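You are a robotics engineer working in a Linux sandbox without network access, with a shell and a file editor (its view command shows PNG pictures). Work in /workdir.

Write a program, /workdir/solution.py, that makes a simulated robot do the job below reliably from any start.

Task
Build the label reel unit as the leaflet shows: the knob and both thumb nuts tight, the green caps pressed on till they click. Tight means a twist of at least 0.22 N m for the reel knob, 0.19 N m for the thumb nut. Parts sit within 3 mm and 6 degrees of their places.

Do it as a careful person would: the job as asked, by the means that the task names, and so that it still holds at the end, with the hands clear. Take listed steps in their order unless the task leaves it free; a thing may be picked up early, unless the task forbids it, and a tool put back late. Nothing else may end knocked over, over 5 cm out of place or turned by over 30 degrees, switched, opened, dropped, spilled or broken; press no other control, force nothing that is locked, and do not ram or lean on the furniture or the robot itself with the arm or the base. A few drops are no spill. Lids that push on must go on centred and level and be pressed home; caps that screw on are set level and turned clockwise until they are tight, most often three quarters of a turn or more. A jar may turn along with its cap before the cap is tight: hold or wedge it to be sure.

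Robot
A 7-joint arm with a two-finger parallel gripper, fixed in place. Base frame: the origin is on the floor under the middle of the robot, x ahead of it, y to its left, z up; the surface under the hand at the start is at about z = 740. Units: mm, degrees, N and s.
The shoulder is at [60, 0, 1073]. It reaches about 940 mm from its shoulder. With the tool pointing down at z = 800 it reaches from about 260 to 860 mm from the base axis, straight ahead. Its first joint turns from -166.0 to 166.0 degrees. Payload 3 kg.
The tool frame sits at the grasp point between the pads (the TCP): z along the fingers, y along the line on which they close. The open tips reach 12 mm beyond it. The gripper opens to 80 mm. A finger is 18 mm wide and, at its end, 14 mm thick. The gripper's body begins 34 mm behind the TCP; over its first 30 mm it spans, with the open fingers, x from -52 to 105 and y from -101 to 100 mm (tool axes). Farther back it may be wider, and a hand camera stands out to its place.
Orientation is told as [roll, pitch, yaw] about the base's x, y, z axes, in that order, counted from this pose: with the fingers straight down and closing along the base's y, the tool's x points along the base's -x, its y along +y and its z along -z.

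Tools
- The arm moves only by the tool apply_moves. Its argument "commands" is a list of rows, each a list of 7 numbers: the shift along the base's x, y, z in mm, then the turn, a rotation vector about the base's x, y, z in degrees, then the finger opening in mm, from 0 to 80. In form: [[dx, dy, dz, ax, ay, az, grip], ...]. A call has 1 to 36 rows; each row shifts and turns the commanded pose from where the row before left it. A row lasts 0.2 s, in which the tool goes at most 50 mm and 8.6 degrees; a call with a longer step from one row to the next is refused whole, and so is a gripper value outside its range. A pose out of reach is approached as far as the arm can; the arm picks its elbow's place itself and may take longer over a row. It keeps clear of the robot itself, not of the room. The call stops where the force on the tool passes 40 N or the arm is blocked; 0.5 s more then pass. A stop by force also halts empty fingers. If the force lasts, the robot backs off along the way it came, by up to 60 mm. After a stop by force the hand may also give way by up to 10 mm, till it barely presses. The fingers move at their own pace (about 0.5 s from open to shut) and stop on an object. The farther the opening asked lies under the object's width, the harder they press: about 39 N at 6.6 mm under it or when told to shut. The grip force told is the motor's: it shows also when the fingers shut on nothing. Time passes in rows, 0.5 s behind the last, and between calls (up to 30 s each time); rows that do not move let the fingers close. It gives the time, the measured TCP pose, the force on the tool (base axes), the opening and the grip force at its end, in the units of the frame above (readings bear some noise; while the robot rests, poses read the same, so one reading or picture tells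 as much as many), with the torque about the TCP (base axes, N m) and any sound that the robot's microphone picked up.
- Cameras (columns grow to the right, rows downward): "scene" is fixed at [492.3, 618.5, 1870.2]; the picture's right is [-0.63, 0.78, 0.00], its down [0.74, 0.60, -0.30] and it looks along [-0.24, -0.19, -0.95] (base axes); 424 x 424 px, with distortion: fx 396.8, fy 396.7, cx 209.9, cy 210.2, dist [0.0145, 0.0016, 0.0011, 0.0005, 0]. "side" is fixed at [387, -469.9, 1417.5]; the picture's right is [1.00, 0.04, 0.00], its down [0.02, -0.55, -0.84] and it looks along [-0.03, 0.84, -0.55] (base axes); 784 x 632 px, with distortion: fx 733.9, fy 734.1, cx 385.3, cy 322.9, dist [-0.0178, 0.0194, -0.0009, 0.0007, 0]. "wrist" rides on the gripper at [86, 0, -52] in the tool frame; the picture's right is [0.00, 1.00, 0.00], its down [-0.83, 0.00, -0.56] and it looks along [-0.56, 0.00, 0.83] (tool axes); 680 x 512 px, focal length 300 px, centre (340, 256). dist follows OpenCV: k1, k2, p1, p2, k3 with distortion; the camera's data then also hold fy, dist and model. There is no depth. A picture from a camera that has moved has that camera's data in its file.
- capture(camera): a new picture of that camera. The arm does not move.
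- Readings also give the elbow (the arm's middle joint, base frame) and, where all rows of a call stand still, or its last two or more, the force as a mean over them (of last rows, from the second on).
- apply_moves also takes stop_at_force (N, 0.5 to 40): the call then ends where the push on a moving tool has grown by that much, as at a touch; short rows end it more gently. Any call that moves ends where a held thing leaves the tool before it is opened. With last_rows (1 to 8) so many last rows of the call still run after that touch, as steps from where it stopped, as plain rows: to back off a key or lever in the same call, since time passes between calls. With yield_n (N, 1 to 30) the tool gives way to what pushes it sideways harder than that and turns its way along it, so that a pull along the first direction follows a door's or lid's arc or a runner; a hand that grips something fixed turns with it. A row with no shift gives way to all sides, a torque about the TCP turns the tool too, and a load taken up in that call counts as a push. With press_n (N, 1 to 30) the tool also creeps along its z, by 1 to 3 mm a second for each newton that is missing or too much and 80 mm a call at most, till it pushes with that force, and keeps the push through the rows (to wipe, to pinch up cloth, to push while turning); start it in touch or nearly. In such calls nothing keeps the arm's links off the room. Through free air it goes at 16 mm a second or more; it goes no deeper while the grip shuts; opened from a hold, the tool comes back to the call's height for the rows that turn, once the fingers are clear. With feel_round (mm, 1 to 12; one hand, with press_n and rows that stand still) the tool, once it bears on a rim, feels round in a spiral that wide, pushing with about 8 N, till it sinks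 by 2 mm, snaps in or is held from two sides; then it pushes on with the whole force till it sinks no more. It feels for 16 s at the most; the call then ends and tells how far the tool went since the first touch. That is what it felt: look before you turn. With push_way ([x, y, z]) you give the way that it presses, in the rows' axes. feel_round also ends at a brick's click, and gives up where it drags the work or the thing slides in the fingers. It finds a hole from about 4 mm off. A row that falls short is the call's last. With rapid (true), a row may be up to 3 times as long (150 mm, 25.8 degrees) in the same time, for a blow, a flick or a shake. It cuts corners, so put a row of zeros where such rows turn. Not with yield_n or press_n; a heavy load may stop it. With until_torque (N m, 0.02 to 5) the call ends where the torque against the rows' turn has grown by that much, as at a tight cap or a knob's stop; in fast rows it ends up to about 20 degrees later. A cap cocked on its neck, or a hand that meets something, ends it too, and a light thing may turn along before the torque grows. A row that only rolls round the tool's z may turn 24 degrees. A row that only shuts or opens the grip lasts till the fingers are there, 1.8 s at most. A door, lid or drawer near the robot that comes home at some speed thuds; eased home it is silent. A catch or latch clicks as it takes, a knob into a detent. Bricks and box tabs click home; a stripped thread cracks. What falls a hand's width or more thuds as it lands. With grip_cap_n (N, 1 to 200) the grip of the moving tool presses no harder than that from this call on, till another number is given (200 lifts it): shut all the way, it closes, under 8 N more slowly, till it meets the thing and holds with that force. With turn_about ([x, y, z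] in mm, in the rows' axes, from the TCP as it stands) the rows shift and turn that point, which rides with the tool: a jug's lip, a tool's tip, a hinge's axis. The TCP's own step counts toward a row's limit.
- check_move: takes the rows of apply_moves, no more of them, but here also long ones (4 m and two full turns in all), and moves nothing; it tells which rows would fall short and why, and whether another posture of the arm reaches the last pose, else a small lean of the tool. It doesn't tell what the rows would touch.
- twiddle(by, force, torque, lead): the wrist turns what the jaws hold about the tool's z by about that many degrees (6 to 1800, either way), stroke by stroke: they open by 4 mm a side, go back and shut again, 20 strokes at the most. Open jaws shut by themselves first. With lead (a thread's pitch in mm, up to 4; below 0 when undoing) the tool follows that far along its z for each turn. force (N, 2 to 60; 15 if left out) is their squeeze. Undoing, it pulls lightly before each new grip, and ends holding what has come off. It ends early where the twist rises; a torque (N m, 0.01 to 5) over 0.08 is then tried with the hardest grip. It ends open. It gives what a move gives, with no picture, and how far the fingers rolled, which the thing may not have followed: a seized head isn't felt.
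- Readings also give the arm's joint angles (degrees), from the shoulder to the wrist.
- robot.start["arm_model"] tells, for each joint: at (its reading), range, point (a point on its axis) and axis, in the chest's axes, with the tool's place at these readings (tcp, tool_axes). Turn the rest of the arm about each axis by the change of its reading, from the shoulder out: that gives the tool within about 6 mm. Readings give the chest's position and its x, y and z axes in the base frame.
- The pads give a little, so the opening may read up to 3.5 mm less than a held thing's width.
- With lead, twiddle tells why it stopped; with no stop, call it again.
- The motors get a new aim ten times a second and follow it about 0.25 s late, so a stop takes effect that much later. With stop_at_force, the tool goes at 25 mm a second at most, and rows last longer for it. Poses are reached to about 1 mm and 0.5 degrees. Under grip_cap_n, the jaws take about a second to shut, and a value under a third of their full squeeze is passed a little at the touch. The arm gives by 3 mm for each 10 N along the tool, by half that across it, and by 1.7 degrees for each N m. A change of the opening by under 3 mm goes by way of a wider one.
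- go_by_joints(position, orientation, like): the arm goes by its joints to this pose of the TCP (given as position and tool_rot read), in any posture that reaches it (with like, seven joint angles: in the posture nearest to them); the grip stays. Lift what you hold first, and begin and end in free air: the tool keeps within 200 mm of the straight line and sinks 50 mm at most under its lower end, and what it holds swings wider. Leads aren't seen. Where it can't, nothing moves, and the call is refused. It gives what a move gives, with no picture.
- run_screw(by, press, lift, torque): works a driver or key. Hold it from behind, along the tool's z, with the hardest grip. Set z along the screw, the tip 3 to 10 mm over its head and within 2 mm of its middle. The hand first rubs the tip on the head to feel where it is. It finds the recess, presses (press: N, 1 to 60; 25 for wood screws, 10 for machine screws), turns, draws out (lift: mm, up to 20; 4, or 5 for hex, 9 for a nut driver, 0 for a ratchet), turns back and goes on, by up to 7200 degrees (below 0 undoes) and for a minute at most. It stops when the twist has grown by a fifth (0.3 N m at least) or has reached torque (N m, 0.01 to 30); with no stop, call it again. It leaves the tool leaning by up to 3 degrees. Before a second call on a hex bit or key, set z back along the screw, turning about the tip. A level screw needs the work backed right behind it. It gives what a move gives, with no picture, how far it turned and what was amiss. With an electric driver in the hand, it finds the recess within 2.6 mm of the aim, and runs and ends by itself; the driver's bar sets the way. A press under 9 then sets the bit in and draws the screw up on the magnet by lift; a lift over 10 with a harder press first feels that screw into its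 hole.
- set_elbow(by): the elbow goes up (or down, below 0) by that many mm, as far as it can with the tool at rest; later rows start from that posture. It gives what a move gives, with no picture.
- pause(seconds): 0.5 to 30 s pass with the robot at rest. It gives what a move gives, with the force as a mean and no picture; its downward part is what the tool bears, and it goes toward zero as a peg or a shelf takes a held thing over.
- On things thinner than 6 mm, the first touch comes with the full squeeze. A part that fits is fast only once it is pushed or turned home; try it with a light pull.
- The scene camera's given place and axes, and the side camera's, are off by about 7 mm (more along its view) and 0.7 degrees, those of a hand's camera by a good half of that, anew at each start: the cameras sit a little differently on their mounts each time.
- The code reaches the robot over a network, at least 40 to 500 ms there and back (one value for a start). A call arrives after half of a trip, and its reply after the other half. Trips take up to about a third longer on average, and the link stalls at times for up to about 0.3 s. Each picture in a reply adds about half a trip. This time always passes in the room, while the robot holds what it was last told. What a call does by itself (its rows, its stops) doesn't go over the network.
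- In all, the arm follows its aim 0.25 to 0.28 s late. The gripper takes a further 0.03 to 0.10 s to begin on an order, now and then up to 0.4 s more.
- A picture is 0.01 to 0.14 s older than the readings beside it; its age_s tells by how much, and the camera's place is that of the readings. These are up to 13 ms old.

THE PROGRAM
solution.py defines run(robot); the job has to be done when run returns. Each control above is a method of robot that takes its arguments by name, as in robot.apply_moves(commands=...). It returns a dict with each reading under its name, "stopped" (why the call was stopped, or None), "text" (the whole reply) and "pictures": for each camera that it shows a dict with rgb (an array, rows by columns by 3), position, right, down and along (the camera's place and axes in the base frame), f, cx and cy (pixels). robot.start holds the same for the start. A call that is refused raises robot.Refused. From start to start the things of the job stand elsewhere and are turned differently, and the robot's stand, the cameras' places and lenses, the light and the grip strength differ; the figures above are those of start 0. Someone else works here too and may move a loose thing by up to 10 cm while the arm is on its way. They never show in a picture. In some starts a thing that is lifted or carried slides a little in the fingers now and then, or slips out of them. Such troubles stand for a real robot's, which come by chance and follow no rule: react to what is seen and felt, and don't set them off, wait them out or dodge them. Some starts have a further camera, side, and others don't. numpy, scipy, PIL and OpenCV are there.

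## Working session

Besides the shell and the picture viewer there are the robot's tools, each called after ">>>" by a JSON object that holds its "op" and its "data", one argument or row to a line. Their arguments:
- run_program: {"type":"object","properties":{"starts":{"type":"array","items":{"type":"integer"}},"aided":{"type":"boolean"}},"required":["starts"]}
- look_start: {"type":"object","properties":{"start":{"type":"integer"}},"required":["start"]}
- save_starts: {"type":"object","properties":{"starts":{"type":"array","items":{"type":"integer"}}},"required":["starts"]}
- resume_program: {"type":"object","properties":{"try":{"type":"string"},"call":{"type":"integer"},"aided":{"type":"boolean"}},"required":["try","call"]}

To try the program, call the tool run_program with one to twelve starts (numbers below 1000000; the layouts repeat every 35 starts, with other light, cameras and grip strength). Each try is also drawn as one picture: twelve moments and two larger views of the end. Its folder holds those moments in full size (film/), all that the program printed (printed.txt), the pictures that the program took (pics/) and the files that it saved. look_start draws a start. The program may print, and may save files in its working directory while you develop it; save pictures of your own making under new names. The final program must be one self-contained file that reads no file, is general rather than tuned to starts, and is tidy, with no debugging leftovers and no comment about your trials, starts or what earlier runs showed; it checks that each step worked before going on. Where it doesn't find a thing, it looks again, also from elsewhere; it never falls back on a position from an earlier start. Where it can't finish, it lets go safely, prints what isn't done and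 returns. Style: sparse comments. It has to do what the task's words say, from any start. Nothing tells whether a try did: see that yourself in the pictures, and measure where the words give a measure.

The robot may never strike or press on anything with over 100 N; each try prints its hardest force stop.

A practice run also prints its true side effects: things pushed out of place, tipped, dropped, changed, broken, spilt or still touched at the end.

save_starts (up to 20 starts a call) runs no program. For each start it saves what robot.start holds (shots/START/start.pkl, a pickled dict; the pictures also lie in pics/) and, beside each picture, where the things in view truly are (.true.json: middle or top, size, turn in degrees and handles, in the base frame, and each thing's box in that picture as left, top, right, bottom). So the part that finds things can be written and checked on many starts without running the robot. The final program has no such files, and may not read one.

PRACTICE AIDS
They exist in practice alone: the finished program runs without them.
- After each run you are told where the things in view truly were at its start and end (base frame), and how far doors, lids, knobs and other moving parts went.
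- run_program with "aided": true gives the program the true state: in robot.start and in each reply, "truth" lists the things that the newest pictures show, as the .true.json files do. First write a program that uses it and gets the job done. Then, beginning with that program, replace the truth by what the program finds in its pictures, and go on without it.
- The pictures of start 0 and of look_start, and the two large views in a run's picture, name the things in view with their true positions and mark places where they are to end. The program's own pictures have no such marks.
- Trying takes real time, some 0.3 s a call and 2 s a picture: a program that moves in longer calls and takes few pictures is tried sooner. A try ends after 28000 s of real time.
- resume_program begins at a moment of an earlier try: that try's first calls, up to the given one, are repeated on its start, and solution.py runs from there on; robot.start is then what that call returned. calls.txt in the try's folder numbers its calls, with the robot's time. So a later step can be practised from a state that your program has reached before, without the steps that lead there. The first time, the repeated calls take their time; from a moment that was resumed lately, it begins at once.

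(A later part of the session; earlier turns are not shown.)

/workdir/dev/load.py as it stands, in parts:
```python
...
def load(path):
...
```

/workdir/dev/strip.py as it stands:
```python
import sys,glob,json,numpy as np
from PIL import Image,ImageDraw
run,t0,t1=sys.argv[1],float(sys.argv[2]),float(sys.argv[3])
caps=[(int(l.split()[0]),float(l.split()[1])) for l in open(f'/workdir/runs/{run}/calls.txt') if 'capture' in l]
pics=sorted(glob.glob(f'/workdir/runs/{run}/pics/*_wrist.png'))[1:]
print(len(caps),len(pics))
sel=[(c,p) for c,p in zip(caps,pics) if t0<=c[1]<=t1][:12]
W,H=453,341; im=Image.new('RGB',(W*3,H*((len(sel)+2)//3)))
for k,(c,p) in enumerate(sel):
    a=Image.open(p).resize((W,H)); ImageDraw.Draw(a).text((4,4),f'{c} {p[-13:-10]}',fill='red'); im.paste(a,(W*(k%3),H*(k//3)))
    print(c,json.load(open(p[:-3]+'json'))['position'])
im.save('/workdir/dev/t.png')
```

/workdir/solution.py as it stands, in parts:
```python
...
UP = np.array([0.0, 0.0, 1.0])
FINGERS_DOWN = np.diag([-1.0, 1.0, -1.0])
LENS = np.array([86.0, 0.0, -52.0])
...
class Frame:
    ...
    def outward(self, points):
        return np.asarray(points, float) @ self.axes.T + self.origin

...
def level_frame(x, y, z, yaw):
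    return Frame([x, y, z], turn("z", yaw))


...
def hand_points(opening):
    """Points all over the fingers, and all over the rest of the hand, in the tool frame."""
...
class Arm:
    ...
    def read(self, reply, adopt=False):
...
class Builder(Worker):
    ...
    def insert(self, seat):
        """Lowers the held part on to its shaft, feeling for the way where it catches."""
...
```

>>> {"op": "run_program", "data": {
  "starts": [210,211,212,213,214,215,216,217,218,219],
  "aided": false
}}

```text
start 210: the program ran to its end; ended at 1671 s after 686 calls; force stops 0; side effects: none; picture: runs/035_start210/film.png
truly, at the start (base frame, mm): spacer collar middle [70.0, 741.0, 747.0], turned -79.0 degrees; reel flange middle [179.0, 589.0, 751.0], turned 164.0 degrees; reel flange middle [-16.0, 602.0, 751.0], turned 156.0 degrees; small label roll middle [214.0, 757.0, 770.0], turned -132.0 degrees; label sensor middle [239.0, 676.0, 763.0], turned -16.0 degrees; drive roller middle [681.0, 366.0, 772.0], turned 87.0 degrees; pressure roller middle [610.0, 351.0, 772.0], turned 142.0 degrees; guide roller middle [535.0, 69.0, 772.0], turned 48.0 degrees; guide roller middle [475.0, 294.0, 772.0], turned 50.0 degrees; bearing bar middle [200.0, 374.0, 747.0], turned 173.0 degrees; reel knob middle [68.0, 467.0, 750.0], turned -62.0 degrees; thumb nut middle [278.0, 238.0, 748.0], turned -53.0 degrees; thumb nut middle [729.0, 267.0, 748.0], turned -153.0 degrees; shaft cap middle [522.0, 430.0, 748.0], turned 19.0 degrees; shaft cap middle [542.0, 209.0, 748.0], turned -158.0 degrees; small parts tray middle [436.0, 221.0, 744.0], turned -45.0 degrees
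truly, at the end (base frame, mm): spacer collar middle [271.0, 547.0, 767.0], turned -83.0 degrees; reel flange middle [271.0, 548.0, 849.0], turned 89.0 degrees; reel flange middle [271.0, 547.0, 785.0], turned 103.0 degrees; small label roll middle [271.0, 547.0, 808.0], turned -162.0 degrees; label sensor middle [227.0, 488.0, 783.0], turned 135.0 degrees; drive roller middle [325.0, 423.0, 794.0], turned 177.0 degrees; pressure roller middle [343.0, 405.0, 794.0], turned -113.0 degrees; guide roller middle [367.0, 494.0, 794.0], turned 71.0 degrees; guide roller middle [416.0, 445.0, 794.0], turned -11.0 degrees; bearing bar middle [334.0, 414.0, 835.0], turned -45.0 degrees; reel knob middle [272.0, 547.0, 870.0], turned -137.0 degrees; thumb nut middle [368.0, 380.0, 850.0], turned -93.0 degrees; thumb nut middle [300.0, 448.0, 850.0], turned -168.0 degrees; shaft cap middle [367.0, 494.0, 835.0], turned -18.0 degrees; shaft cap middle [416.0, 445.0, 835.0], turned 172.0 degrees; roller tray middle [523.0, 311.0, 750.0], turned -45.0 degrees

start 211: the program ran to its end; ended at 1350 s after 465 calls; force stops 0; side effects: none; picture: runs/035_start211/film.png
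truly, at the start (base frame, mm): spacer collar middle [382.0, 356.0, 747.0], turned 152.0 degrees; reel flange middle [493.0, 213.0, 751.0], turned 141.0 degrees; reel flange middle [289.0, 395.0, 751.0], turned -150.0 degrees; small label roll middle [353.0, 507.0, 770.0], turned -127.0 degrees; label sensor middle [468.0, 664.0, 763.0], turned -111.0 degrees; drive roller middle [888.0, 117.0, 772.0], turned 163.0 degrees; pressure roller middle [529.0, 70.0, 772.0], turned -19.0 degrees; guide roller middle [731.0, 86.0, 772.0], turned -135.0 degrees; guide roller middle [876.0, 240.0, 772.0], turned -144.0 degrees; bearing bar middle [627.0, -33.0, 747.0], turned -47.0 degrees; reel knob middle [435.0, 533.0, 750.0], turned 168.0 degrees; thumb nut middle [698.0, -134.0, 748.0], turned 59.0 degrees; thumb nut middle [361.0, 244.0, 748.0], turned 42.0 degrees; shaft cap middle [713.0, 337.0, 748.0], turned -176.0 degrees; shaft cap middle [449.0, 133.0, 748.0], turned 7.0 degrees
truly, at the end (base frame, mm): spacer collar middle [519.0, 370.0, 767.0], turned -115.0 degrees; reel flange middle [519.0, 370.0, 849.0], turned 163.0 degrees; reel flange middle [519.0, 371.0, 785.0], turned -164.0 degrees; small label roll middle [518.0, 370.0, 808.0], turned -143.0 degrees; label sensor middle [474.0, 312.0, 783.0], turned -45.0 degrees; drive roller middle [572.0, 246.0, 794.0], turned -70.0 degrees; pressure roller middle [591.0, 228.0, 794.0], turned 108.0 degrees; guide roller middle [615.0, 317.0, 794.0], turned -111.0 degrees; guide roller middle [664.0, 268.0, 794.0], turned -107.0 degrees; bearing bar middle [581.0, 237.0, 835.0], turned -45.0 degrees; reel knob middle [519.0, 371.0, 870.0], turned 136.0 degrees; thumb nut middle [616.0, 203.0, 850.0],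 turned 88.0 degrees; thumb nut middle [547.0, 272.0, 850.0], turned 16.0 degrees; shaft cap middle [664.0, 268.0, 835.0], turned 169.0 degrees; shaft cap middle [614.0, 317.0, 835.0], turned -1.0 degrees; roller tray middle [770.0, 134.0, 750.0], turned -45.0 degrees

start 212: the program ran to its end; ended at 1479 s after 583 calls; force stops 0; side effects: none; picture: runs/035_start212/film.png
truly, at the start (base frame, mm): spacer collar middle [471.0, 563.0, 747.0], turned 131.0 degrees; reel flange middle [132.0, 572.0, 751.0], turned 160.0 degrees; reel flange middle [261.0, 651.0, 751.0], turned 143.0 degrees; small label roll middle [209.0, 767.0, 770.0], turned -114.0 degrees; label sensor middle [211.0, 511.0, 763.0], turned 81.0 degrees; drive roller middle [697.0, 331.0, 772.0], turned 171.0 degrees; pressure roller middle [264.0, 438.0, 772.0], turned -75.0 degrees; guide roller middle [503.0, 490.0, 772.0], turned -61.0 degrees; guide roller middle [541.0, 164.0, 777.0], turned -3.0 degrees; bearing bar middle [284.0, 303.0, 747.0], turned 103.0 degrees; reel knob middle [10.0, 592.0, 750.0], turned -147.0 degrees; thumb nut middle [502.0, 306.0, 748.0], turned 133.0 degrees; thumb nut middle [775.0, 259.0, 748.0], turned 108.0 degrees; shaft cap middle [315.0, 426.0, 748.0], turned -82.0 degrees; shaft cap middle [315.0, 262.0, 748.0], turned -170.0 degrees; small parts tray middle [471.0, 212.0, 744.0], turned -41.0 degrees
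truly, at the end (base frame, mm): spacer collar middle [342.0, 548.0, 767.0], turned 93.0 degrees; reel flange middle [342.0, 547.0, 785.0], turned 121.0 degrees; reel flange middle [342.0, 547.0, 849.0], turned 105.0 degrees; small label roll middle [342.0, 547.0, 808.0], turned -152.0 degrees; label sensor middle [297.0, 489.0, 783.0], turned 135.0 degrees; drive roller middle [396.0, 423.0, 794.0], turned -84.0 degrees; pressure roller middle [414.0, 405.0, 794.0], turned -8.0 degrees; guide roller middle [487.0, 444.0, 794.0], turned -61.0 degrees; guide roller middle [437.0, 494.0, 794.0], turned 15.0 degrees; bearing bar middle [405.0, 413.0, 835.0], turned -45.0 degrees; reel knob middle [342.0, 547.0, 870.0], turned 136.0 degrees; thumb nut middle [439.0, 380.0, 850.0], turned 147.0 degrees; thumb nut middle [371.0, 448.0, 850.0], turned 99.0 degrees; shaft cap middle [438.0, 494.0, 835.0], turned -105.0 degrees; shaft cap middle [487.0, 445.0, 835.0], turned -104.0 degrees; roller tray middle [593.0, 310.0, 750.0], turned -45.0 degrees

start 213: the program ran to its end; ended at 1489 s after 557 calls; force stops 0; side effects: none; picture: runs/035_start213/film.png
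truly, at the start (base frame, mm): spacer collar middle [362.0, 605.0, 747.0], turned -84.0 degrees; reel flange middle [285.0, 403.0, 751.0], turned -98.0 degrees; reel flange middle [186.0, 520.0, 751.0], turned 41.0 degrees; small label roll middle [421.0, 793.0, 770.0], turned 122.0 degrees; label sensor middle [376.0, 544.0, 763.0], turned 73.0 degrees; drive roller middle [844.0, 64.0, 772.0], turned 48.0 degrees; pressure roller middle [904.0, 240.0, 772.0], turned 50.0 degrees; guide roller middle [676.0, 213.0, 772.0], turned -99.0 degrees; guide roller middle [833.0, 370.0, 772.0], turned 43.0 degrees; bearing bar middle [383.0, 314.0, 747.0], turned -147.0 degrees; reel knob middle [375.0, 673.0, 750.0], turned -135.0 degrees; thumb nut middle [488.0, 301.0, 748.0], turned -56.0 degrees; thumb nut middle [452.0, 224.0, 748.0], turned -153.0 degrees; shaft cap middle [722.0, 363.0, 748.0], turned 141.0 degrees; shaft cap middle [495.0, 182.0, 748.0], turned -133.0 degrees
truly, at the end (base frame, mm): spacer collar middle [484.0, 476.0, 767.0], turned -125.0 degrees; reel flange middle [484.0, 477.0, 785.0], turned -113.0 degrees; reel flange middle [483.0, 476.0, 849.0], turned 10.0 degrees; small label roll middle [483.0, 477.0, 808.0], turned 122.0 degrees; label sensor middle [439.0, 418.0, 783.0], turned 134.0 degrees; drive roller middle [537.0, 352.0, 794.0], turned -3.0 degrees; pressure roller middle [555.0, 334.0, 794.0], turned -32.0 degrees; guide roller middle [580.0, 423.0, 794.0], turned -177.0 degrees; guide roller middle [629.0, 374.0, 794.0], turned 125.0 degrees; bearing bar middle [547.0, 343.0, 835.0], turned 135.0 degrees; reel knob middle [484.0, 477.0, 870.0], turned -177.0 degrees; thumb nut middle [581.0, 309.0, 850.0], turned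 -92.0 degrees; thumb nut middle [512.0, 378.0, 850.0], turned -169.0 degrees; shaft cap middle [629.0, 374.0, 835.0], turned 114.0 degrees; shaft cap middle [579.0, 424.0, 835.0], turned -21.0 degrees; roller tray middle [735.0, 240.0, 750.0], turned -45.0 degrees

start 214: the program ran to its end; ended at 2214 s after 848 calls; force stops 0; side effects: none; picture: runs/035_start214/film.png
truly, at the start (base frame, mm): spacer collar middle [756.0, 293.0, 747.0], turned 20.0 degrees; reel flange middle [526.0, 100.0, 751.0], turned 74.0 degrees; reel flange middle [787.0, 164.0, 751.0], turned 165.0 degrees; small label roll middle [678.0, 208.0, 770.0], turned 90.0 degrees; label sensor middle [595.0, 250.0, 763.0], turned -155.0 degrees; drive roller middle [867.0, -250.0, 772.0], turned -95.0 degrees; pressure roller middle [879.0, -297.0, 772.0], turned 171.0 degrees; guide roller middle [578.0, -294.0, 777.0], turned -87.0 degrees; guide roller middle [814.0, -400.0, 772.0], turned 166.0 degrees; bearing bar middle [829.0, -46.0, 747.0], turned 94.0 degrees; reel knob middle [702.0, 303.0, 750.0], turned 84.0 degrees; thumb nut middle [623.0, -5.0, 748.0], turned -12.0 degrees; thumb nut middle [503.0, -127.0, 748.0], turned -148.0 degrees; shaft cap middle [818.0, -194.0, 748.0], turned 162.0 degrees; shaft cap middle [824.0, -248.0, 748.0], turned 140.0 degrees
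truly, at the end (base frame, mm): spacer collar middle [729.0, 46.0, 767.0], turned -5.0 degrees; reel flange middle [729.0, 45.0, 849.0], turned 58.0 degrees; reel flange middle [729.0, 46.0, 785.0], turned 149.0 degrees; small label roll middle [729.0, 46.0, 808.0], turned 73.0 degrees; label sensor middle [656.0, 35.0, 783.0], turned 90.0 degrees; drive roller middle [679.0, -80.0, 794.0], turned 10.0 degrees; pressure roller middle [679.0, -106.0, 794.0], turned 138.0 degrees; guide roller middle [758.0, -60.0, 794.0], turned -60.0 degrees; guide roller middle [759.0, -130.0, 794.0], turned -59.0 degrees; bearing bar middle [679.0, -93.0, 835.0], turned -90.0 degrees; reel knob middle [729.0, 45.0, 870.0], turned 34.0 degrees; thumb nut middle [679.0, -45.0, 850.0], turned -54.0 degrees; thumb nut middle [679.0, -142.0, 850.0], turned -164.0 degrees; shaft cap middle [759.0, -60.0, 835.0], turned -115.0 degrees; shaft cap middle [759.0, -130.0, 835.0], turned 128.0 degrees; roller tray middle [739.0, -300.0, 750.0], turned -90.0 degrees

start 215: the program ran to its end; ended at 1398 s after 494 calls; force stops 0; side effects: none; picture: runs/035_start215/film.png
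truly, at the start (base frame, mm): spacer collar middle [357.0, 325.0, 747.0], turned 18.0 degrees; reel flange middle [298.0, 597.0, 751.0], turned -74.0 degrees; reel flange middle [191.0, 464.0, 751.0], turned -11.0 degrees; small label roll middle [368.0, 493.0, 770.0], turned 141.0 degrees; label sensor middle [562.0, 496.0, 763.0], turned -28.0 degrees; drive roller middle [695.0, 276.0, 772.0], turned -158.0 degrees; pressure roller middle [549.0, 184.0, 772.0], turned 21.0 degrees; guide roller middle [619.0, -9.0, 772.0], turned -159.0 degrees; guide roller middle [899.0, 254.0, 772.0], turned -88.0 degrees; bearing bar middle [469.0, 170.0, 747.0], turned 153.0 degrees; reel knob middle [452.0, 551.0, 750.0], turned 33.0 degrees; thumb nut middle [471.0, 268.0, 748.0], turned 48.0 degrees; thumb nut middle [791.0, 251.0, 748.0], turned 151.0 degrees; shaft cap middle [597.0, 26.0, 748.0], turned 147.0 degrees; shaft cap middle [573.0, 51.0, 748.0], turned 16.0 degrees; small parts tray middle [648.0, 79.0, 744.0], turned -45.0 degrees
truly, at the end (base frame, mm): spacer collar middle [484.0, 406.0, 767.0], turned 10.0 degrees; reel flange middle [484.0, 406.0, 785.0], turned -97.0 degrees; reel flange middle [483.0, 406.0, 849.0], turned -32.0 degrees; small label roll middle [484.0, 406.0, 808.0], turned 126.0 degrees; label sensor middle [439.0, 347.0, 783.0], turned -44.0 degrees; drive roller middle [537.0, 282.0, 794.0], turned 172.0 degrees; pressure roller middle [556.0, 263.0, 794.0], turned 59.0 degrees; guide roller middle [579.0, 353.0, 794.0], turned -130.0 degrees; guide roller middle [629.0, 303.0, 794.0], turned 24.0 degrees; bearing bar middle [546.0, 273.0, 835.0], turned 135.0 degrees; reel knob middle [484.0, 406.0, 870.0], turned 74.0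 degrees; thumb nut middle [581.0, 238.0, 850.0], turned 76.0 degrees; thumb nut middle [512.0, 307.0, 850.0], turned 140.0 degrees; shaft cap middle [579.0, 353.0, 835.0], turned 161.0 degrees; shaft cap middle [629.0, 303.0, 835.0], turned 7.0 degrees; roller tray middle [735.0, 169.0, 750.0], turned -45.0 degrees

start 216: the program ran to its end; ended at 1516 s after 512 calls; force stops 1, the hardest at 40 N; side effects: none; picture: runs/035_start216/film.png
truly, at the start (base frame, mm): spacer collar middle [457.0, 477.0, 747.0], turned 61.0 degrees; reel flange middle [275.0, 235.0, 751.0], turned -37.0 degrees; reel flange middle [222.0, 381.0, 751.0], turned -64.0 degrees; small label roll middle [407.0, 419.0, 770.0], turned 84.0 degrees; label sensor middle [583.0, 384.0, 763.0], turned -118.0 degrees; drive roller middle [512.0, 93.0, 772.0], turned -9.0 degrees; pressure roller middle [592.0, -88.0, 772.0], turned -139.0 degrees; guide roller middle [426.0, 151.0, 772.0], turned -162.0 degrees; guide roller middle [752.0, 189.0, 772.0], turned -173.0 degrees; bearing bar middle [427.0, 79.0, 747.0], turned 136.0 degrees; reel knob middle [165.0, 466.0, 750.0], turned -112.0 degrees; thumb nut middle [410.0, 220.0, 748.0], turned 166.0 degrees; thumb nut middle [666.0, 323.0, 748.0], turned 21.0 degrees; shaft cap middle [904.0, 24.0, 748.0], turned 122.0 degrees; shaft cap middle [849.0, -9.0, 748.0], turned 104.0 degrees
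truly, at the end (base frame, mm): spacer collar middle [484.0, 335.0, 767.0], turned 44.0 degrees; reel flange middle [483.0, 335.0, 849.0], turned -36.0 degrees; reel flange middle [484.0, 335.0, 785.0], turned -89.0 degrees; small label roll middle [485.0, 335.0, 808.0], turned 54.0 degrees; label sensor middle [440.0, 276.0, 783.0], turned -45.0 degrees; drive roller middle [537.0, 211.0, 794.0], turned 111.0 degrees; pressure roller middle [555.0, 193.0, 794.0], turned 3.0 degrees; guide roller middle [579.0, 282.0, 794.0], turned -155.0 degrees; guide roller middle [628.0, 232.0, 794.0], turned -144.0 degrees; bearing bar middle [547.0, 201.0, 835.0], turned 135.0 degrees; reel knob middle [484.0, 335.0, 870.0], turned -172.0 degrees; thumb nut middle [581.0, 168.0, 850.0], turned 164.0 degrees; thumb nut middle [512.0, 236.0, 850.0], turned -10.0 degrees; shaft cap middle [629.0, 233.0, 835.0], turned -109.0 degrees; shaft cap middle [579.0, 282.0, 835.0], turned -122.0 degrees; roller tray middle [735.0, 98.0, 750.0], turned -45.0 degrees

start 217: the program ran to its end; ended at 1379 s after 473 calls; force stops 0; side effects: none; picture: runs/035_start217/film.png
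truly, at the start (base frame, mm): spacer collar middle [665.0, 204.0, 747.0], turned -125.0 degrees; reel flange middle [487.0, 416.0, 751.0], turned -163.0 degrees; reel flange middle [478.0, 569.0, 751.0], turned 58.0 degrees; small label roll middle [653.0, 426.0, 770.0], turned 95.0 degrees; label sensor middle [435.0, 269.0, 763.0], turned 81.0 degrees; drive roller middle [381.0, 202.0, 772.0], turned 39.0 degrees; pressure roller middle [652.0, -20.0, 772.0], turned -10.0 degrees; guide roller middle [412.0, 110.0, 772.0], turned -29.0 degrees; guide roller middle [415.0, 152.0, 772.0], turned 43.0 degrees; bearing bar middle [370.0, 342.0, 747.0], turned 112.0 degrees; reel knob middle [710.0, 557.0, 750.0], turned -169.0 degrees; thumb nut middle [738.0, -10.0, 748.0], turned 120.0 degrees; thumb nut middle [753.0, -107.0, 748.0], turned -144.0 degrees; shaft cap middle [528.0, -212.0, 748.0], turned -16.0 degrees; shaft cap middle [473.0, 40.0, 753.0], turned 161.0 degrees; sample box middle [504.0, -355.0, 752.0], turned -10.0 degrees
truly, at the end (base frame, mm): spacer collar middle [579.0, 295.0, 767.0], turned -117.0 degrees; reel flange middle [579.0, 295.0, 785.0], turned 153.0 degrees; reel flange middle [579.0, 295.0, 849.0], turned 7.0 degrees; small label roll middle [580.0, 294.0, 808.0], turned 58.0 degrees; label sensor middle [506.0, 285.0, 783.0], turned 90.0 degrees; drive roller middle [529.0, 169.0, 794.0], turned 99.0 degrees; pressure roller middle [529.0, 144.0, 794.0], turned 79.0 degrees; guide roller middle [609.0, 190.0, 794.0], turned -96.0 degrees; guide roller middle [609.0, 120.0, 794.0], turned 19.0 degrees; bearing bar middle [529.0, 156.0, 835.0], turned 90.0 degrees; reel knob middle [579.0, 295.0, 870.0], turned 131.0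 degrees; thumb nut middle [529.0, 108.0, 850.0], turned 50.0 degrees; thumb nut middle [529.0, 205.0, 850.0], turned -169.0 degrees; shaft cap middle [609.0, 190.0, 835.0], turned -6.0 degrees; shaft cap middle [609.0, 120.0, 835.0], turned -116.0 degrees; small parts tray middle [499.0, -56.0, 744.0], turned -88.0 degrees

start 218: the program ran to its end; ended at 1645 s after 602 calls; force stops 0; side effects: none; picture: runs/035_start218/film.png
truly, at the start (base frame, mm): spacer collar middle [427.0, 669.0, 747.0], turned 52.0 degrees; reel flange middle [415.0, 345.0, 751.0], turned 32.0 degrees; reel flange middle [303.0, 533.0, 751.0], turned -31.0 degrees; small label roll middle [267.0, 657.0, 770.0], turned -59.0 degrees; label sensor middle [429.0, 589.0, 763.0], turned -69.0 degrees; drive roller middle [509.0, 154.0, 772.0], turned -125.0 degrees; pressure roller middle [773.0, 326.0, 772.0], turned -166.0 degrees; guide roller middle [634.0, 488.0, 772.0], turned 151.0 degrees; guide roller middle [663.0, 434.0, 772.0], turned 167.0 degrees; bearing bar middle [485.0, 249.0, 747.0], turned 72.0 degrees; reel knob middle [373.0, 698.0, 750.0], turned -114.0 degrees; thumb nut middle [634.0, 43.0, 748.0], turned -66.0 degrees; thumb nut middle [850.0, 248.0, 748.0], turned 136.0 degrees; shaft cap middle [566.0, 134.0, 748.0], turned 161.0 degrees; shaft cap middle [551.0, 227.0, 748.0], turned -75.0 degrees; small parts tray middle [648.0, 150.0, 744.0], turned -45.0 degrees
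truly, at the end (base frame, mm): spacer collar middle [484.0, 476.0, 767.0], turned -29.0 degrees; reel flange middle [484.0, 477.0, 785.0], turned 32.0 degrees; reel flange middle [483.0, 477.0, 849.0], turned -54.0 degrees; small label roll middle [484.0, 476.0, 808.0], turned -90.0 degrees; label sensor middle [439.0, 418.0, 783.0], turned -45.0 degrees; drive roller middle [537.0, 352.0, 794.0], turned -12.0 degrees; pressure roller middle [555.0, 335.0, 794.0], turned -54.0 degrees; guide roller middle [579.0, 423.0, 794.0], turned 135.0 degrees; guide roller middle [628.0, 374.0, 794.0], turned 175.0 degrees; bearing bar middle [546.0, 344.0, 835.0], turned -45.0 degrees; reel knob middle [484.0, 477.0, 870.0], turned -163.0 degrees; thumb nut middle [512.0, 378.0, 850.0], turned 43.0 degrees; thumb nut middle [581.0, 309.0, 850.0], turned 150.0 degrees; shaft cap middle [579.0, 424.0, 835.0], turned 163.0 degrees; shaft cap middle [629.0, 374.0, 835.0], turned 102.0 degrees; roller tray middle [735.0, 240.0, 750.0], turned -45.0 degrees

start 219: the program ran to its end; ended at 1489 s after 608 calls; force stops 0; side effects: none; picture: runs/035_start219/film.png
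truly, at the start (base frame, mm): spacer collar middle [170.0, 710.0, 747.0], turned -8.0 degrees; reel flange middle [-18.0, 647.0, 751.0], turned 172.0 degrees; reel flange middle [-92.0, 433.0, 751.0], turned -159.0 degrees; small label roll middle [47.0, 531.0, 770.0], turned 138.0 degrees; label sensor middle [-23.0, 803.0, 763.0], turned -73.0 degrees; drive roller middle [619.0, 590.0, 772.0], turned 60.0 degrees; pressure roller middle [420.0, 395.0, 772.0], turned 150.0 degrees; guide roller middle [493.0, 657.0, 777.0], turned 174.0 degrees; guide roller middle [434.0, 568.0, 772.0], turned -134.0 degrees; bearing bar middle [280.0, 436.0, 747.0], turned 164.0 degrees; reel knob middle [-111.0, 598.0, 750.0], turned 96.0 degrees; thumb nut middle [258.0, 713.0, 748.0], turned 33.0 degrees; thumb nut middle [195.0, 521.0, 748.0], turned 12.0 degrees; shaft cap middle [445.0, 716.0, 748.0], turned -100.0 degrees; shaft cap middle [398.0, 706.0, 748.0], turned 33.0 degrees
truly, at the end (base frame, mm): spacer collar middle [155.0, 629.0, 767.0], turned 180.0 degrees; reel flange middle [155.0, 629.0, 849.0], turned 165.0 degrees; reel flange middle [155.0, 629.0, 785.0], turned 176.0 degrees; small label roll middle [156.0, 629.0, 808.0], turned 138.0 degrees; label sensor middle [165.0, 556.0, 783.0], turned -2.0 degrees; drive roller middle [281.0, 579.0, 794.0], turned -165.0 degrees; pressure roller middle [307.0, 579.0, 794.0], turned -74.0 degrees; guide roller middle [260.0, 659.0, 794.0], turned -171.0 degrees; guide roller middle [330.0, 659.0, 794.0], turned -97.0 degrees; bearing bar middle [293.0, 579.0, 835.0], turned -180.0 degrees; reel knob middle [155.0, 629.0, 870.0], turned 53.0 degrees; thumb nut middle [245.0, 579.0, 850.0], turned 8.0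 degrees; thumb nut middle [342.0, 579.0, 850.0], turned -5.0 degrees; shaft cap middle [330.0, 659.0, 835.0], turned -95.0 degrees; shaft cap middle [260.0, 659.0, 835.0], turned 40.0 degrees; roller tray middle [472.0, 643.0, 750.0], turned 3.0 degrees
```

```bash
cd /workdir; cmp solution.py dev/final_031.py && cmp solution.py runs/035_start210/solution.py && echo same; cat runs/035*/printed.txt | wc -c; python3 - <<'E'
import glob,re
for d in sorted(glob.glob('runs/032*')+glob.glob('runs/035*')):
    L=[l.split() for l in open(d+'/calls.txt') if l[0].isdigit()]
    t=[0]+[float(l[1]) for l in L]; s=''.join(l[3][0] for l in L)
    slips=[round(t[i+1]) for i,l in enumerate(L) if l[3]=='pause' and t[i+1]-t[i]>2.35]
    print(d[-3:],'2s-rests (after a slip) at',slips,'twiddles',s.count('t'),'wrings',[len(m) for m in re.findall('p(a{9,})',s)])
    if d.endswith(('214','216')):
        print('   ',re.sub('a{9,}',lambda m:f'a*{len(m.group())}',''.join(c+(f'{t[i+1]:.0f} ' if c=='c' else '') for i,c in enumerate(s))))
E
```

```text
same
0
200 2s-rests (after a slip) at [] twiddles 9 wrings [17, 16, 18]
201 2s-rests (after a slip) at [872] twiddles 3 wrings [15]
202 2s-rests (after a slip) at [94, 177] twiddles 9 wrings [21, 11, 13]
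203 2s-rests (after a slip) at [] twiddles 9 wrings [23, 13, 37]
204 2s-rests (after a slip) at [] twiddles 9 wrings [13, 13, 18]
205 2s-rests (after a slip) at [] twiddles 10 wrings [19, 39, 37, 17]
206 2s-rests (after a slip) at [808] twiddles 9 wrings [20, 21, 12]
207 2s-rests (after a slip) at [] twiddles 9 wrings [25, 37, 37]
208 2s-rests (after a slip) at [] twiddles 9 wrings [12, 13, 16]
209 2s-rests (after a slip) at [531] twiddles 9 wrings [20, 16, 10]
210 2s-rests (after a slip) at [727] twiddles 9 wrings [19, 37, 37]
211 2s-rests (after a slip) at [] twiddles 9 wrings [18, 13, 17]
212 2s-rests (after a slip) at [877] twiddles 9 wrings [15, 15, 16]
213 2s-rests (after a slip) at [650] twiddles 9 wrings [14, 21, 24]
214 2s-rests (after a slip) at [266, 366, 774, 1158] twiddles 9 wrings [21, 37, 22]
    apc8 apc12 apc19 apc24 apc30 apc37 aapc47 apc51 apc57 apc62 apc66 apc71 apc100 apc105 aaapaapc119 aaaaapc132 apc141 aaapaaapc161 aaaaapc177 apc182 apc188 apc197 apc204 apc209 aaapaapc225 aaaaaaapc244 apc248 apc253 aaapaapapc271 apc277 apc285 apc294 apc301 apc307 apc311 aaapaapc326 aaaapc341 apc346 apc351 aaapaaapapc371 apc376 apc384 apc394 apc400 apc405 apc410 aaapaapc424 aaaaaapc447 apc453 apc458 aaapaapc472 aaaaaapc493 apc498 apc503 aaapaapc518 aaaaapc533 aaaatttapc710 aaapa*21pc747 apc756 aaapaaappc776 apc782 apc788 apc797 aapc808 apc817 apc823 apc831 apc840 apc847 apc852 apc857 aaaapc869 apc878 apc885 apc891 aaaapc902 apc912 apc918 apc929 aaaaapc947 apc956 apc963 apc968 aaaapc980 apc989 apc996 apc1002 aaaapc1014 apc1023 apc1030 apc1036 aaaapc1048 apc1057 apc1063 apc1071 aaapaapc1103 aaaaaspc1122 apc1131 apc1138 apc1145 aaapaapapc1163 apc1169 apc1177 apc1186 apc1193 apc1198 apc1204 aaapaapc1220 aaaaapc1234 apc1243 apc1250 apc1255 aaapaapc1272 aaaaaapc1294 apc1301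 apc1306 aaapaapc1322 aaaaaaapc1346 apc1352 apc1359 aaapaapc1376 aaaaapc1391 apc1397 apc1402 aaapaapc1418 aaaaaaapc1444 apc1450 apc1454 aaapaapc1471 aaaaaapc1493 apc1503 apc1511 aaapaapc1526 aaaaapc1540 apc1545 apc1550 aaapaapc1566 aaaaapc1579 apc1583 aaapaapc1600 aaaaaapc1617 apc1623 apc1632 apc1639 apc1647 aaapaapc1662 aaaaapc1677 apc1684 apc1689 aaapaapc1702 aaaaapc1717 aaatttapc1884 aaapa*37paaaapaaaapaaaapaaaapaaaapc1979 apc1984 aaapaapc1998 aaaaapc2013 aaatttapc2179 aaaapa*22
215 2s-rests (after a slip) at [] twiddles 9 wrings [22, 14, 12]
216 2s-rests (after a slip) at [] twiddles 9 wrings [21, 11, 24]
    apc7 apc12 apc18 apc24 apc30 apc36 aapc47 apc52 apc57 aspc63 apc68 apc73 apc99 apc104 aaapaapc119 aaaaaaapc140 apc146 apc151 aaapaapc167 aaaaapc186 apc190 apc196 aaapaapc211 aaaaaaapc237 apc242 apc248 aaapaapc264 aaaaapc281 apc287 apc292 aaapaapc309 aaaaapc323 aaatttapc502 aaapa*21spc540 apc545 aaapaapc563 aaaaaaaapc588 apc596 apc600 aaapaapc617 aaaaaaaapc642 apc649 apc654 apc660 aaapaapc680 aaaaapc695 apc701 aaapaapc717 aaaaapc732 apc738 apc743 aaapaapc758 aaaaaaapc784 apc789 apc793 aaapaapc808 aaaaaaaapc835 apc842 apc847 aaapaapc864 aaaaaaaapc885 apc893 apc899 aaapaapc914 aaaaapc927 apc932 aaapaapc949 aaaaaapc965 apc972 apc978 aaapaapc993 aaaaaapc1011 apc1018 apc1023 aaapaapc1038 aaaaapc1053 aaaaatttapc1230 aaaaapa*11pc1262 apc1268 aaapaapc1283 aaaaapc1297 aaatttapc1472 aaaaapa*24
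217 2s-rests (after a slip) at [] twiddles 9 wrings [15, 13, 18]
218 2s-rests (after a slip) at [665, 1005, 1065] twiddles 9 wrings [21, 20, 10]
219 2s-rests (after a slip) at [] twiddles 10 wrings [20, 39, 37, 11]
```

View /workdir/runs/035_start214/film.png

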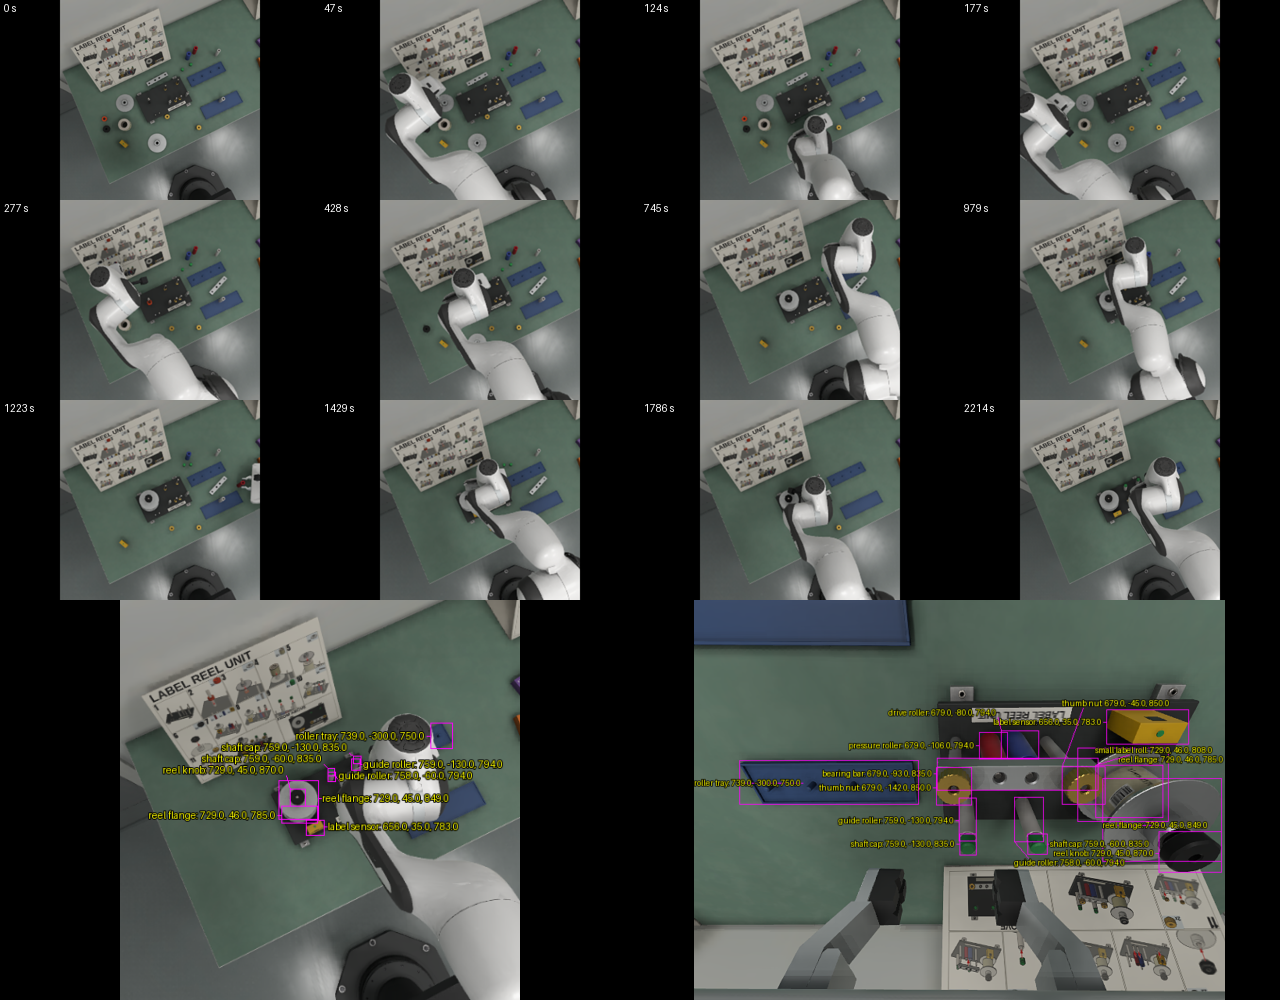

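```bash
cd /workdir; python3 dev/strip.py 035_start214 845 892
```

```text
157 157
(329, 847.2) [697.0, -157.5, 982.0]
(332, 851.9) [699.4, -155.7, 1006.4]
(335, 857.4) [734.7, -184.4, 819.6]
(341, 869.1) [807.1, -43.3, 920.5]
(344, 878.1) [824.4, -305.9, 931.0]
(347, 885.0) [701.2, -157.3, 952.9]
(350, 890.8) [734.1, -184.3, 820.7]
```

View /workdir/dev/t.png

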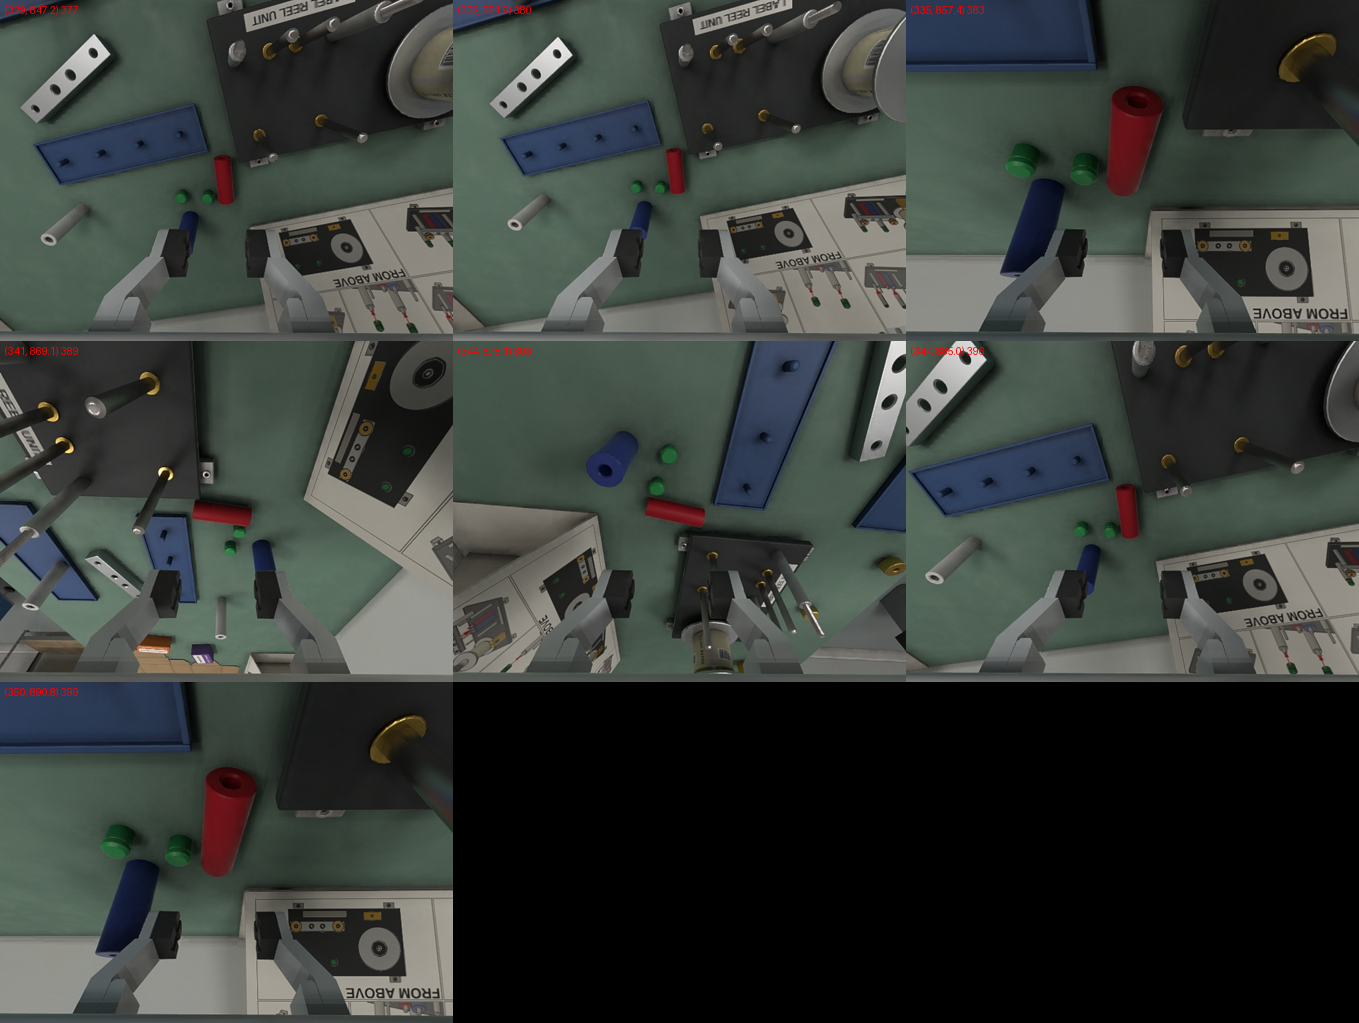

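```bash
cd /workdir; cat > /tmp/t3.py <<'E'
import sys,json,glob; sys.path.insert(0,'/workdir'); sys.dont_write_bytecode=True
from solution import *
from PIL import Image
np.set_printoptions(suppress=True,precision=1)
run='/workdir/runs/035_start214'
L=[l.split() for l in open(run+'/calls.txt') if l[0].isdigit()]
caps=[(int(l[0]),float(l[1])) for l in L if l[3]=='capture']; pics=sorted(glob.glob(run+'/pics/*_wrist.png'))[1:]
plate=level_frame(714,-30,760,-90)
def cam(t):
    k=int(np.argmin([abs(c[1]-t) for c in caps])); j=json.load(open(pics[k][:-3]+'json')); return caps[k][0],j,np.array([j['right'],j['down'],j['along']]).T
_,j,R=cam(857.4)
def ground(u,v,z):
    d=R@[(u-340)/j['f'],(v-256)/j['f'],1]; return np.array(j['position'])+d*(z-j['position'][2])/d[2]
cap=ground((1084-906)*1.5,168*1.5,748); print('cap',cap,'roller ends',ground((1137-906)*1.5,101*1.5,751),ground((1123-906)*1.5,188*1.5,751))
C=np.array([[0,1,0],[-.827,0,-.562],[-.562,0,.827]]).T
for t in (857,891,929,968,1002,1036,1071):
    n,j,R=cam(t); A=R@C.T; o=np.array(j['position'])-A@LENS-40*UP
    ang=Rotation.from_matrix(A@FINGERS_DOWN).as_euler('ZYX',degrees=True)
    f,b=map(Frame(o,A).outward,hand_points(38))
    sh=plate.outward([100,45,77])
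    print(t,o,ang,'finger-cap %.1f'%(np.linalg.norm((f[f[:,2]<757]-cap)[:,:2],axis=1).min(initial=99)-8),'body-shaft %.1f'%(np.linalg.norm((b[b[:,2]<837]-sh)[:,:2],axis=1).min(initial=99)-4),'call times',[round(float(L[n+k][1])-float(L[n+k-1][1]),1) for k in range(4)])
E
python3 /tmp/t3.py; python3 - <<'E'
import json,glob
for f in glob.glob('/workdir/shots/4/pics/*scene*.true.json'):
    d=json.load(open(f)); d=d if isinstance(d,list) else d.get('things',d)
    print([ {k:t[k] for k in t if k in('name','centre','yaw','size')} for t in d if 'leaflet' in t['name']])
E
```

```text
cap [ 830.7 -214.9  748. ] roller ends [ 782.7 -183.2  751. ] [ 849.5 -192.4  751. ]
857 [ 833.3 -185.9  760.2] [ -0.9 -20.    0.2] finger-cap -5.8 body-shaft 12.8 call times [1.3, 2.5, 1.4, 4.9]
891 [ 832.7 -185.8  761.5] [ -1.  -20.1   0.3] finger-cap -6.3 body-shaft 12.1 call times [1.3, 2.5, 1.4, 4.9]
929 [ 835.1 -184.9  759.7] [171.7  -0.1   0.2] finger-cap -6.0 body-shaft 36.0 call times [1.3, 2.8, 1.4, 8.1]
968 [ 833.6 -186.4  759.8] [ -1.  -20.1   0.1] finger-cap -6.1 body-shaft 13.1 call times [1.4, 2.5, 1.4, 4.9]
1002 [ 833.8 -185.9  760.7] [ -0.8 -20.1   0.1] finger-cap -6.3 body-shaft 13.1 call times [1.3, 2.5, 1.5, 4.9]
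1036 [ 833.3 -185.8  760.1] [ -0.9 -20.3   0. ] finger-cap -5.7 body-shaft 12.5 call times [1.3, 2.5, 1.4, 4.9]
1071 [ 811.2 -182.5  759.8] [-90.9  14.9   0.2] finger-cap 15.9 body-shaft 33.8 call times [1.4, 3.0, 1.6, 1.3]
[]
```

```bash
cd /workdir && cmp solution.py dev/final_031.py && echo same && wc solution.py && python3 -c "import ast;ast.parse(open('solution.py').read());print('parses')" && grep -nE "open\(|pickle|imwrite|\.save\(|truth|import " solution.py | head -30; grep -n "#" solution.py | head -60; ls
```

```text
same
 1906 11013 96227 solution.py
parses
5:import collections
6:import contextlib
7:import functools
8:import itertools
10:import cv2
11:import numpy as np
12:from scipy.optimize import least_squares
13:from scipy.spatial.transform import Rotation
21:# The base plate, from the middle of its top: x to the right, y away from its label.
1641:# The threaded parts: their pitch, their height when home, and the twists in N m that they need and are given.
1776:        # A weak grip slides round the knurl; quick turns then take the part further than slow ones.
dev
pics
runs
shots
solution.py
start0
```

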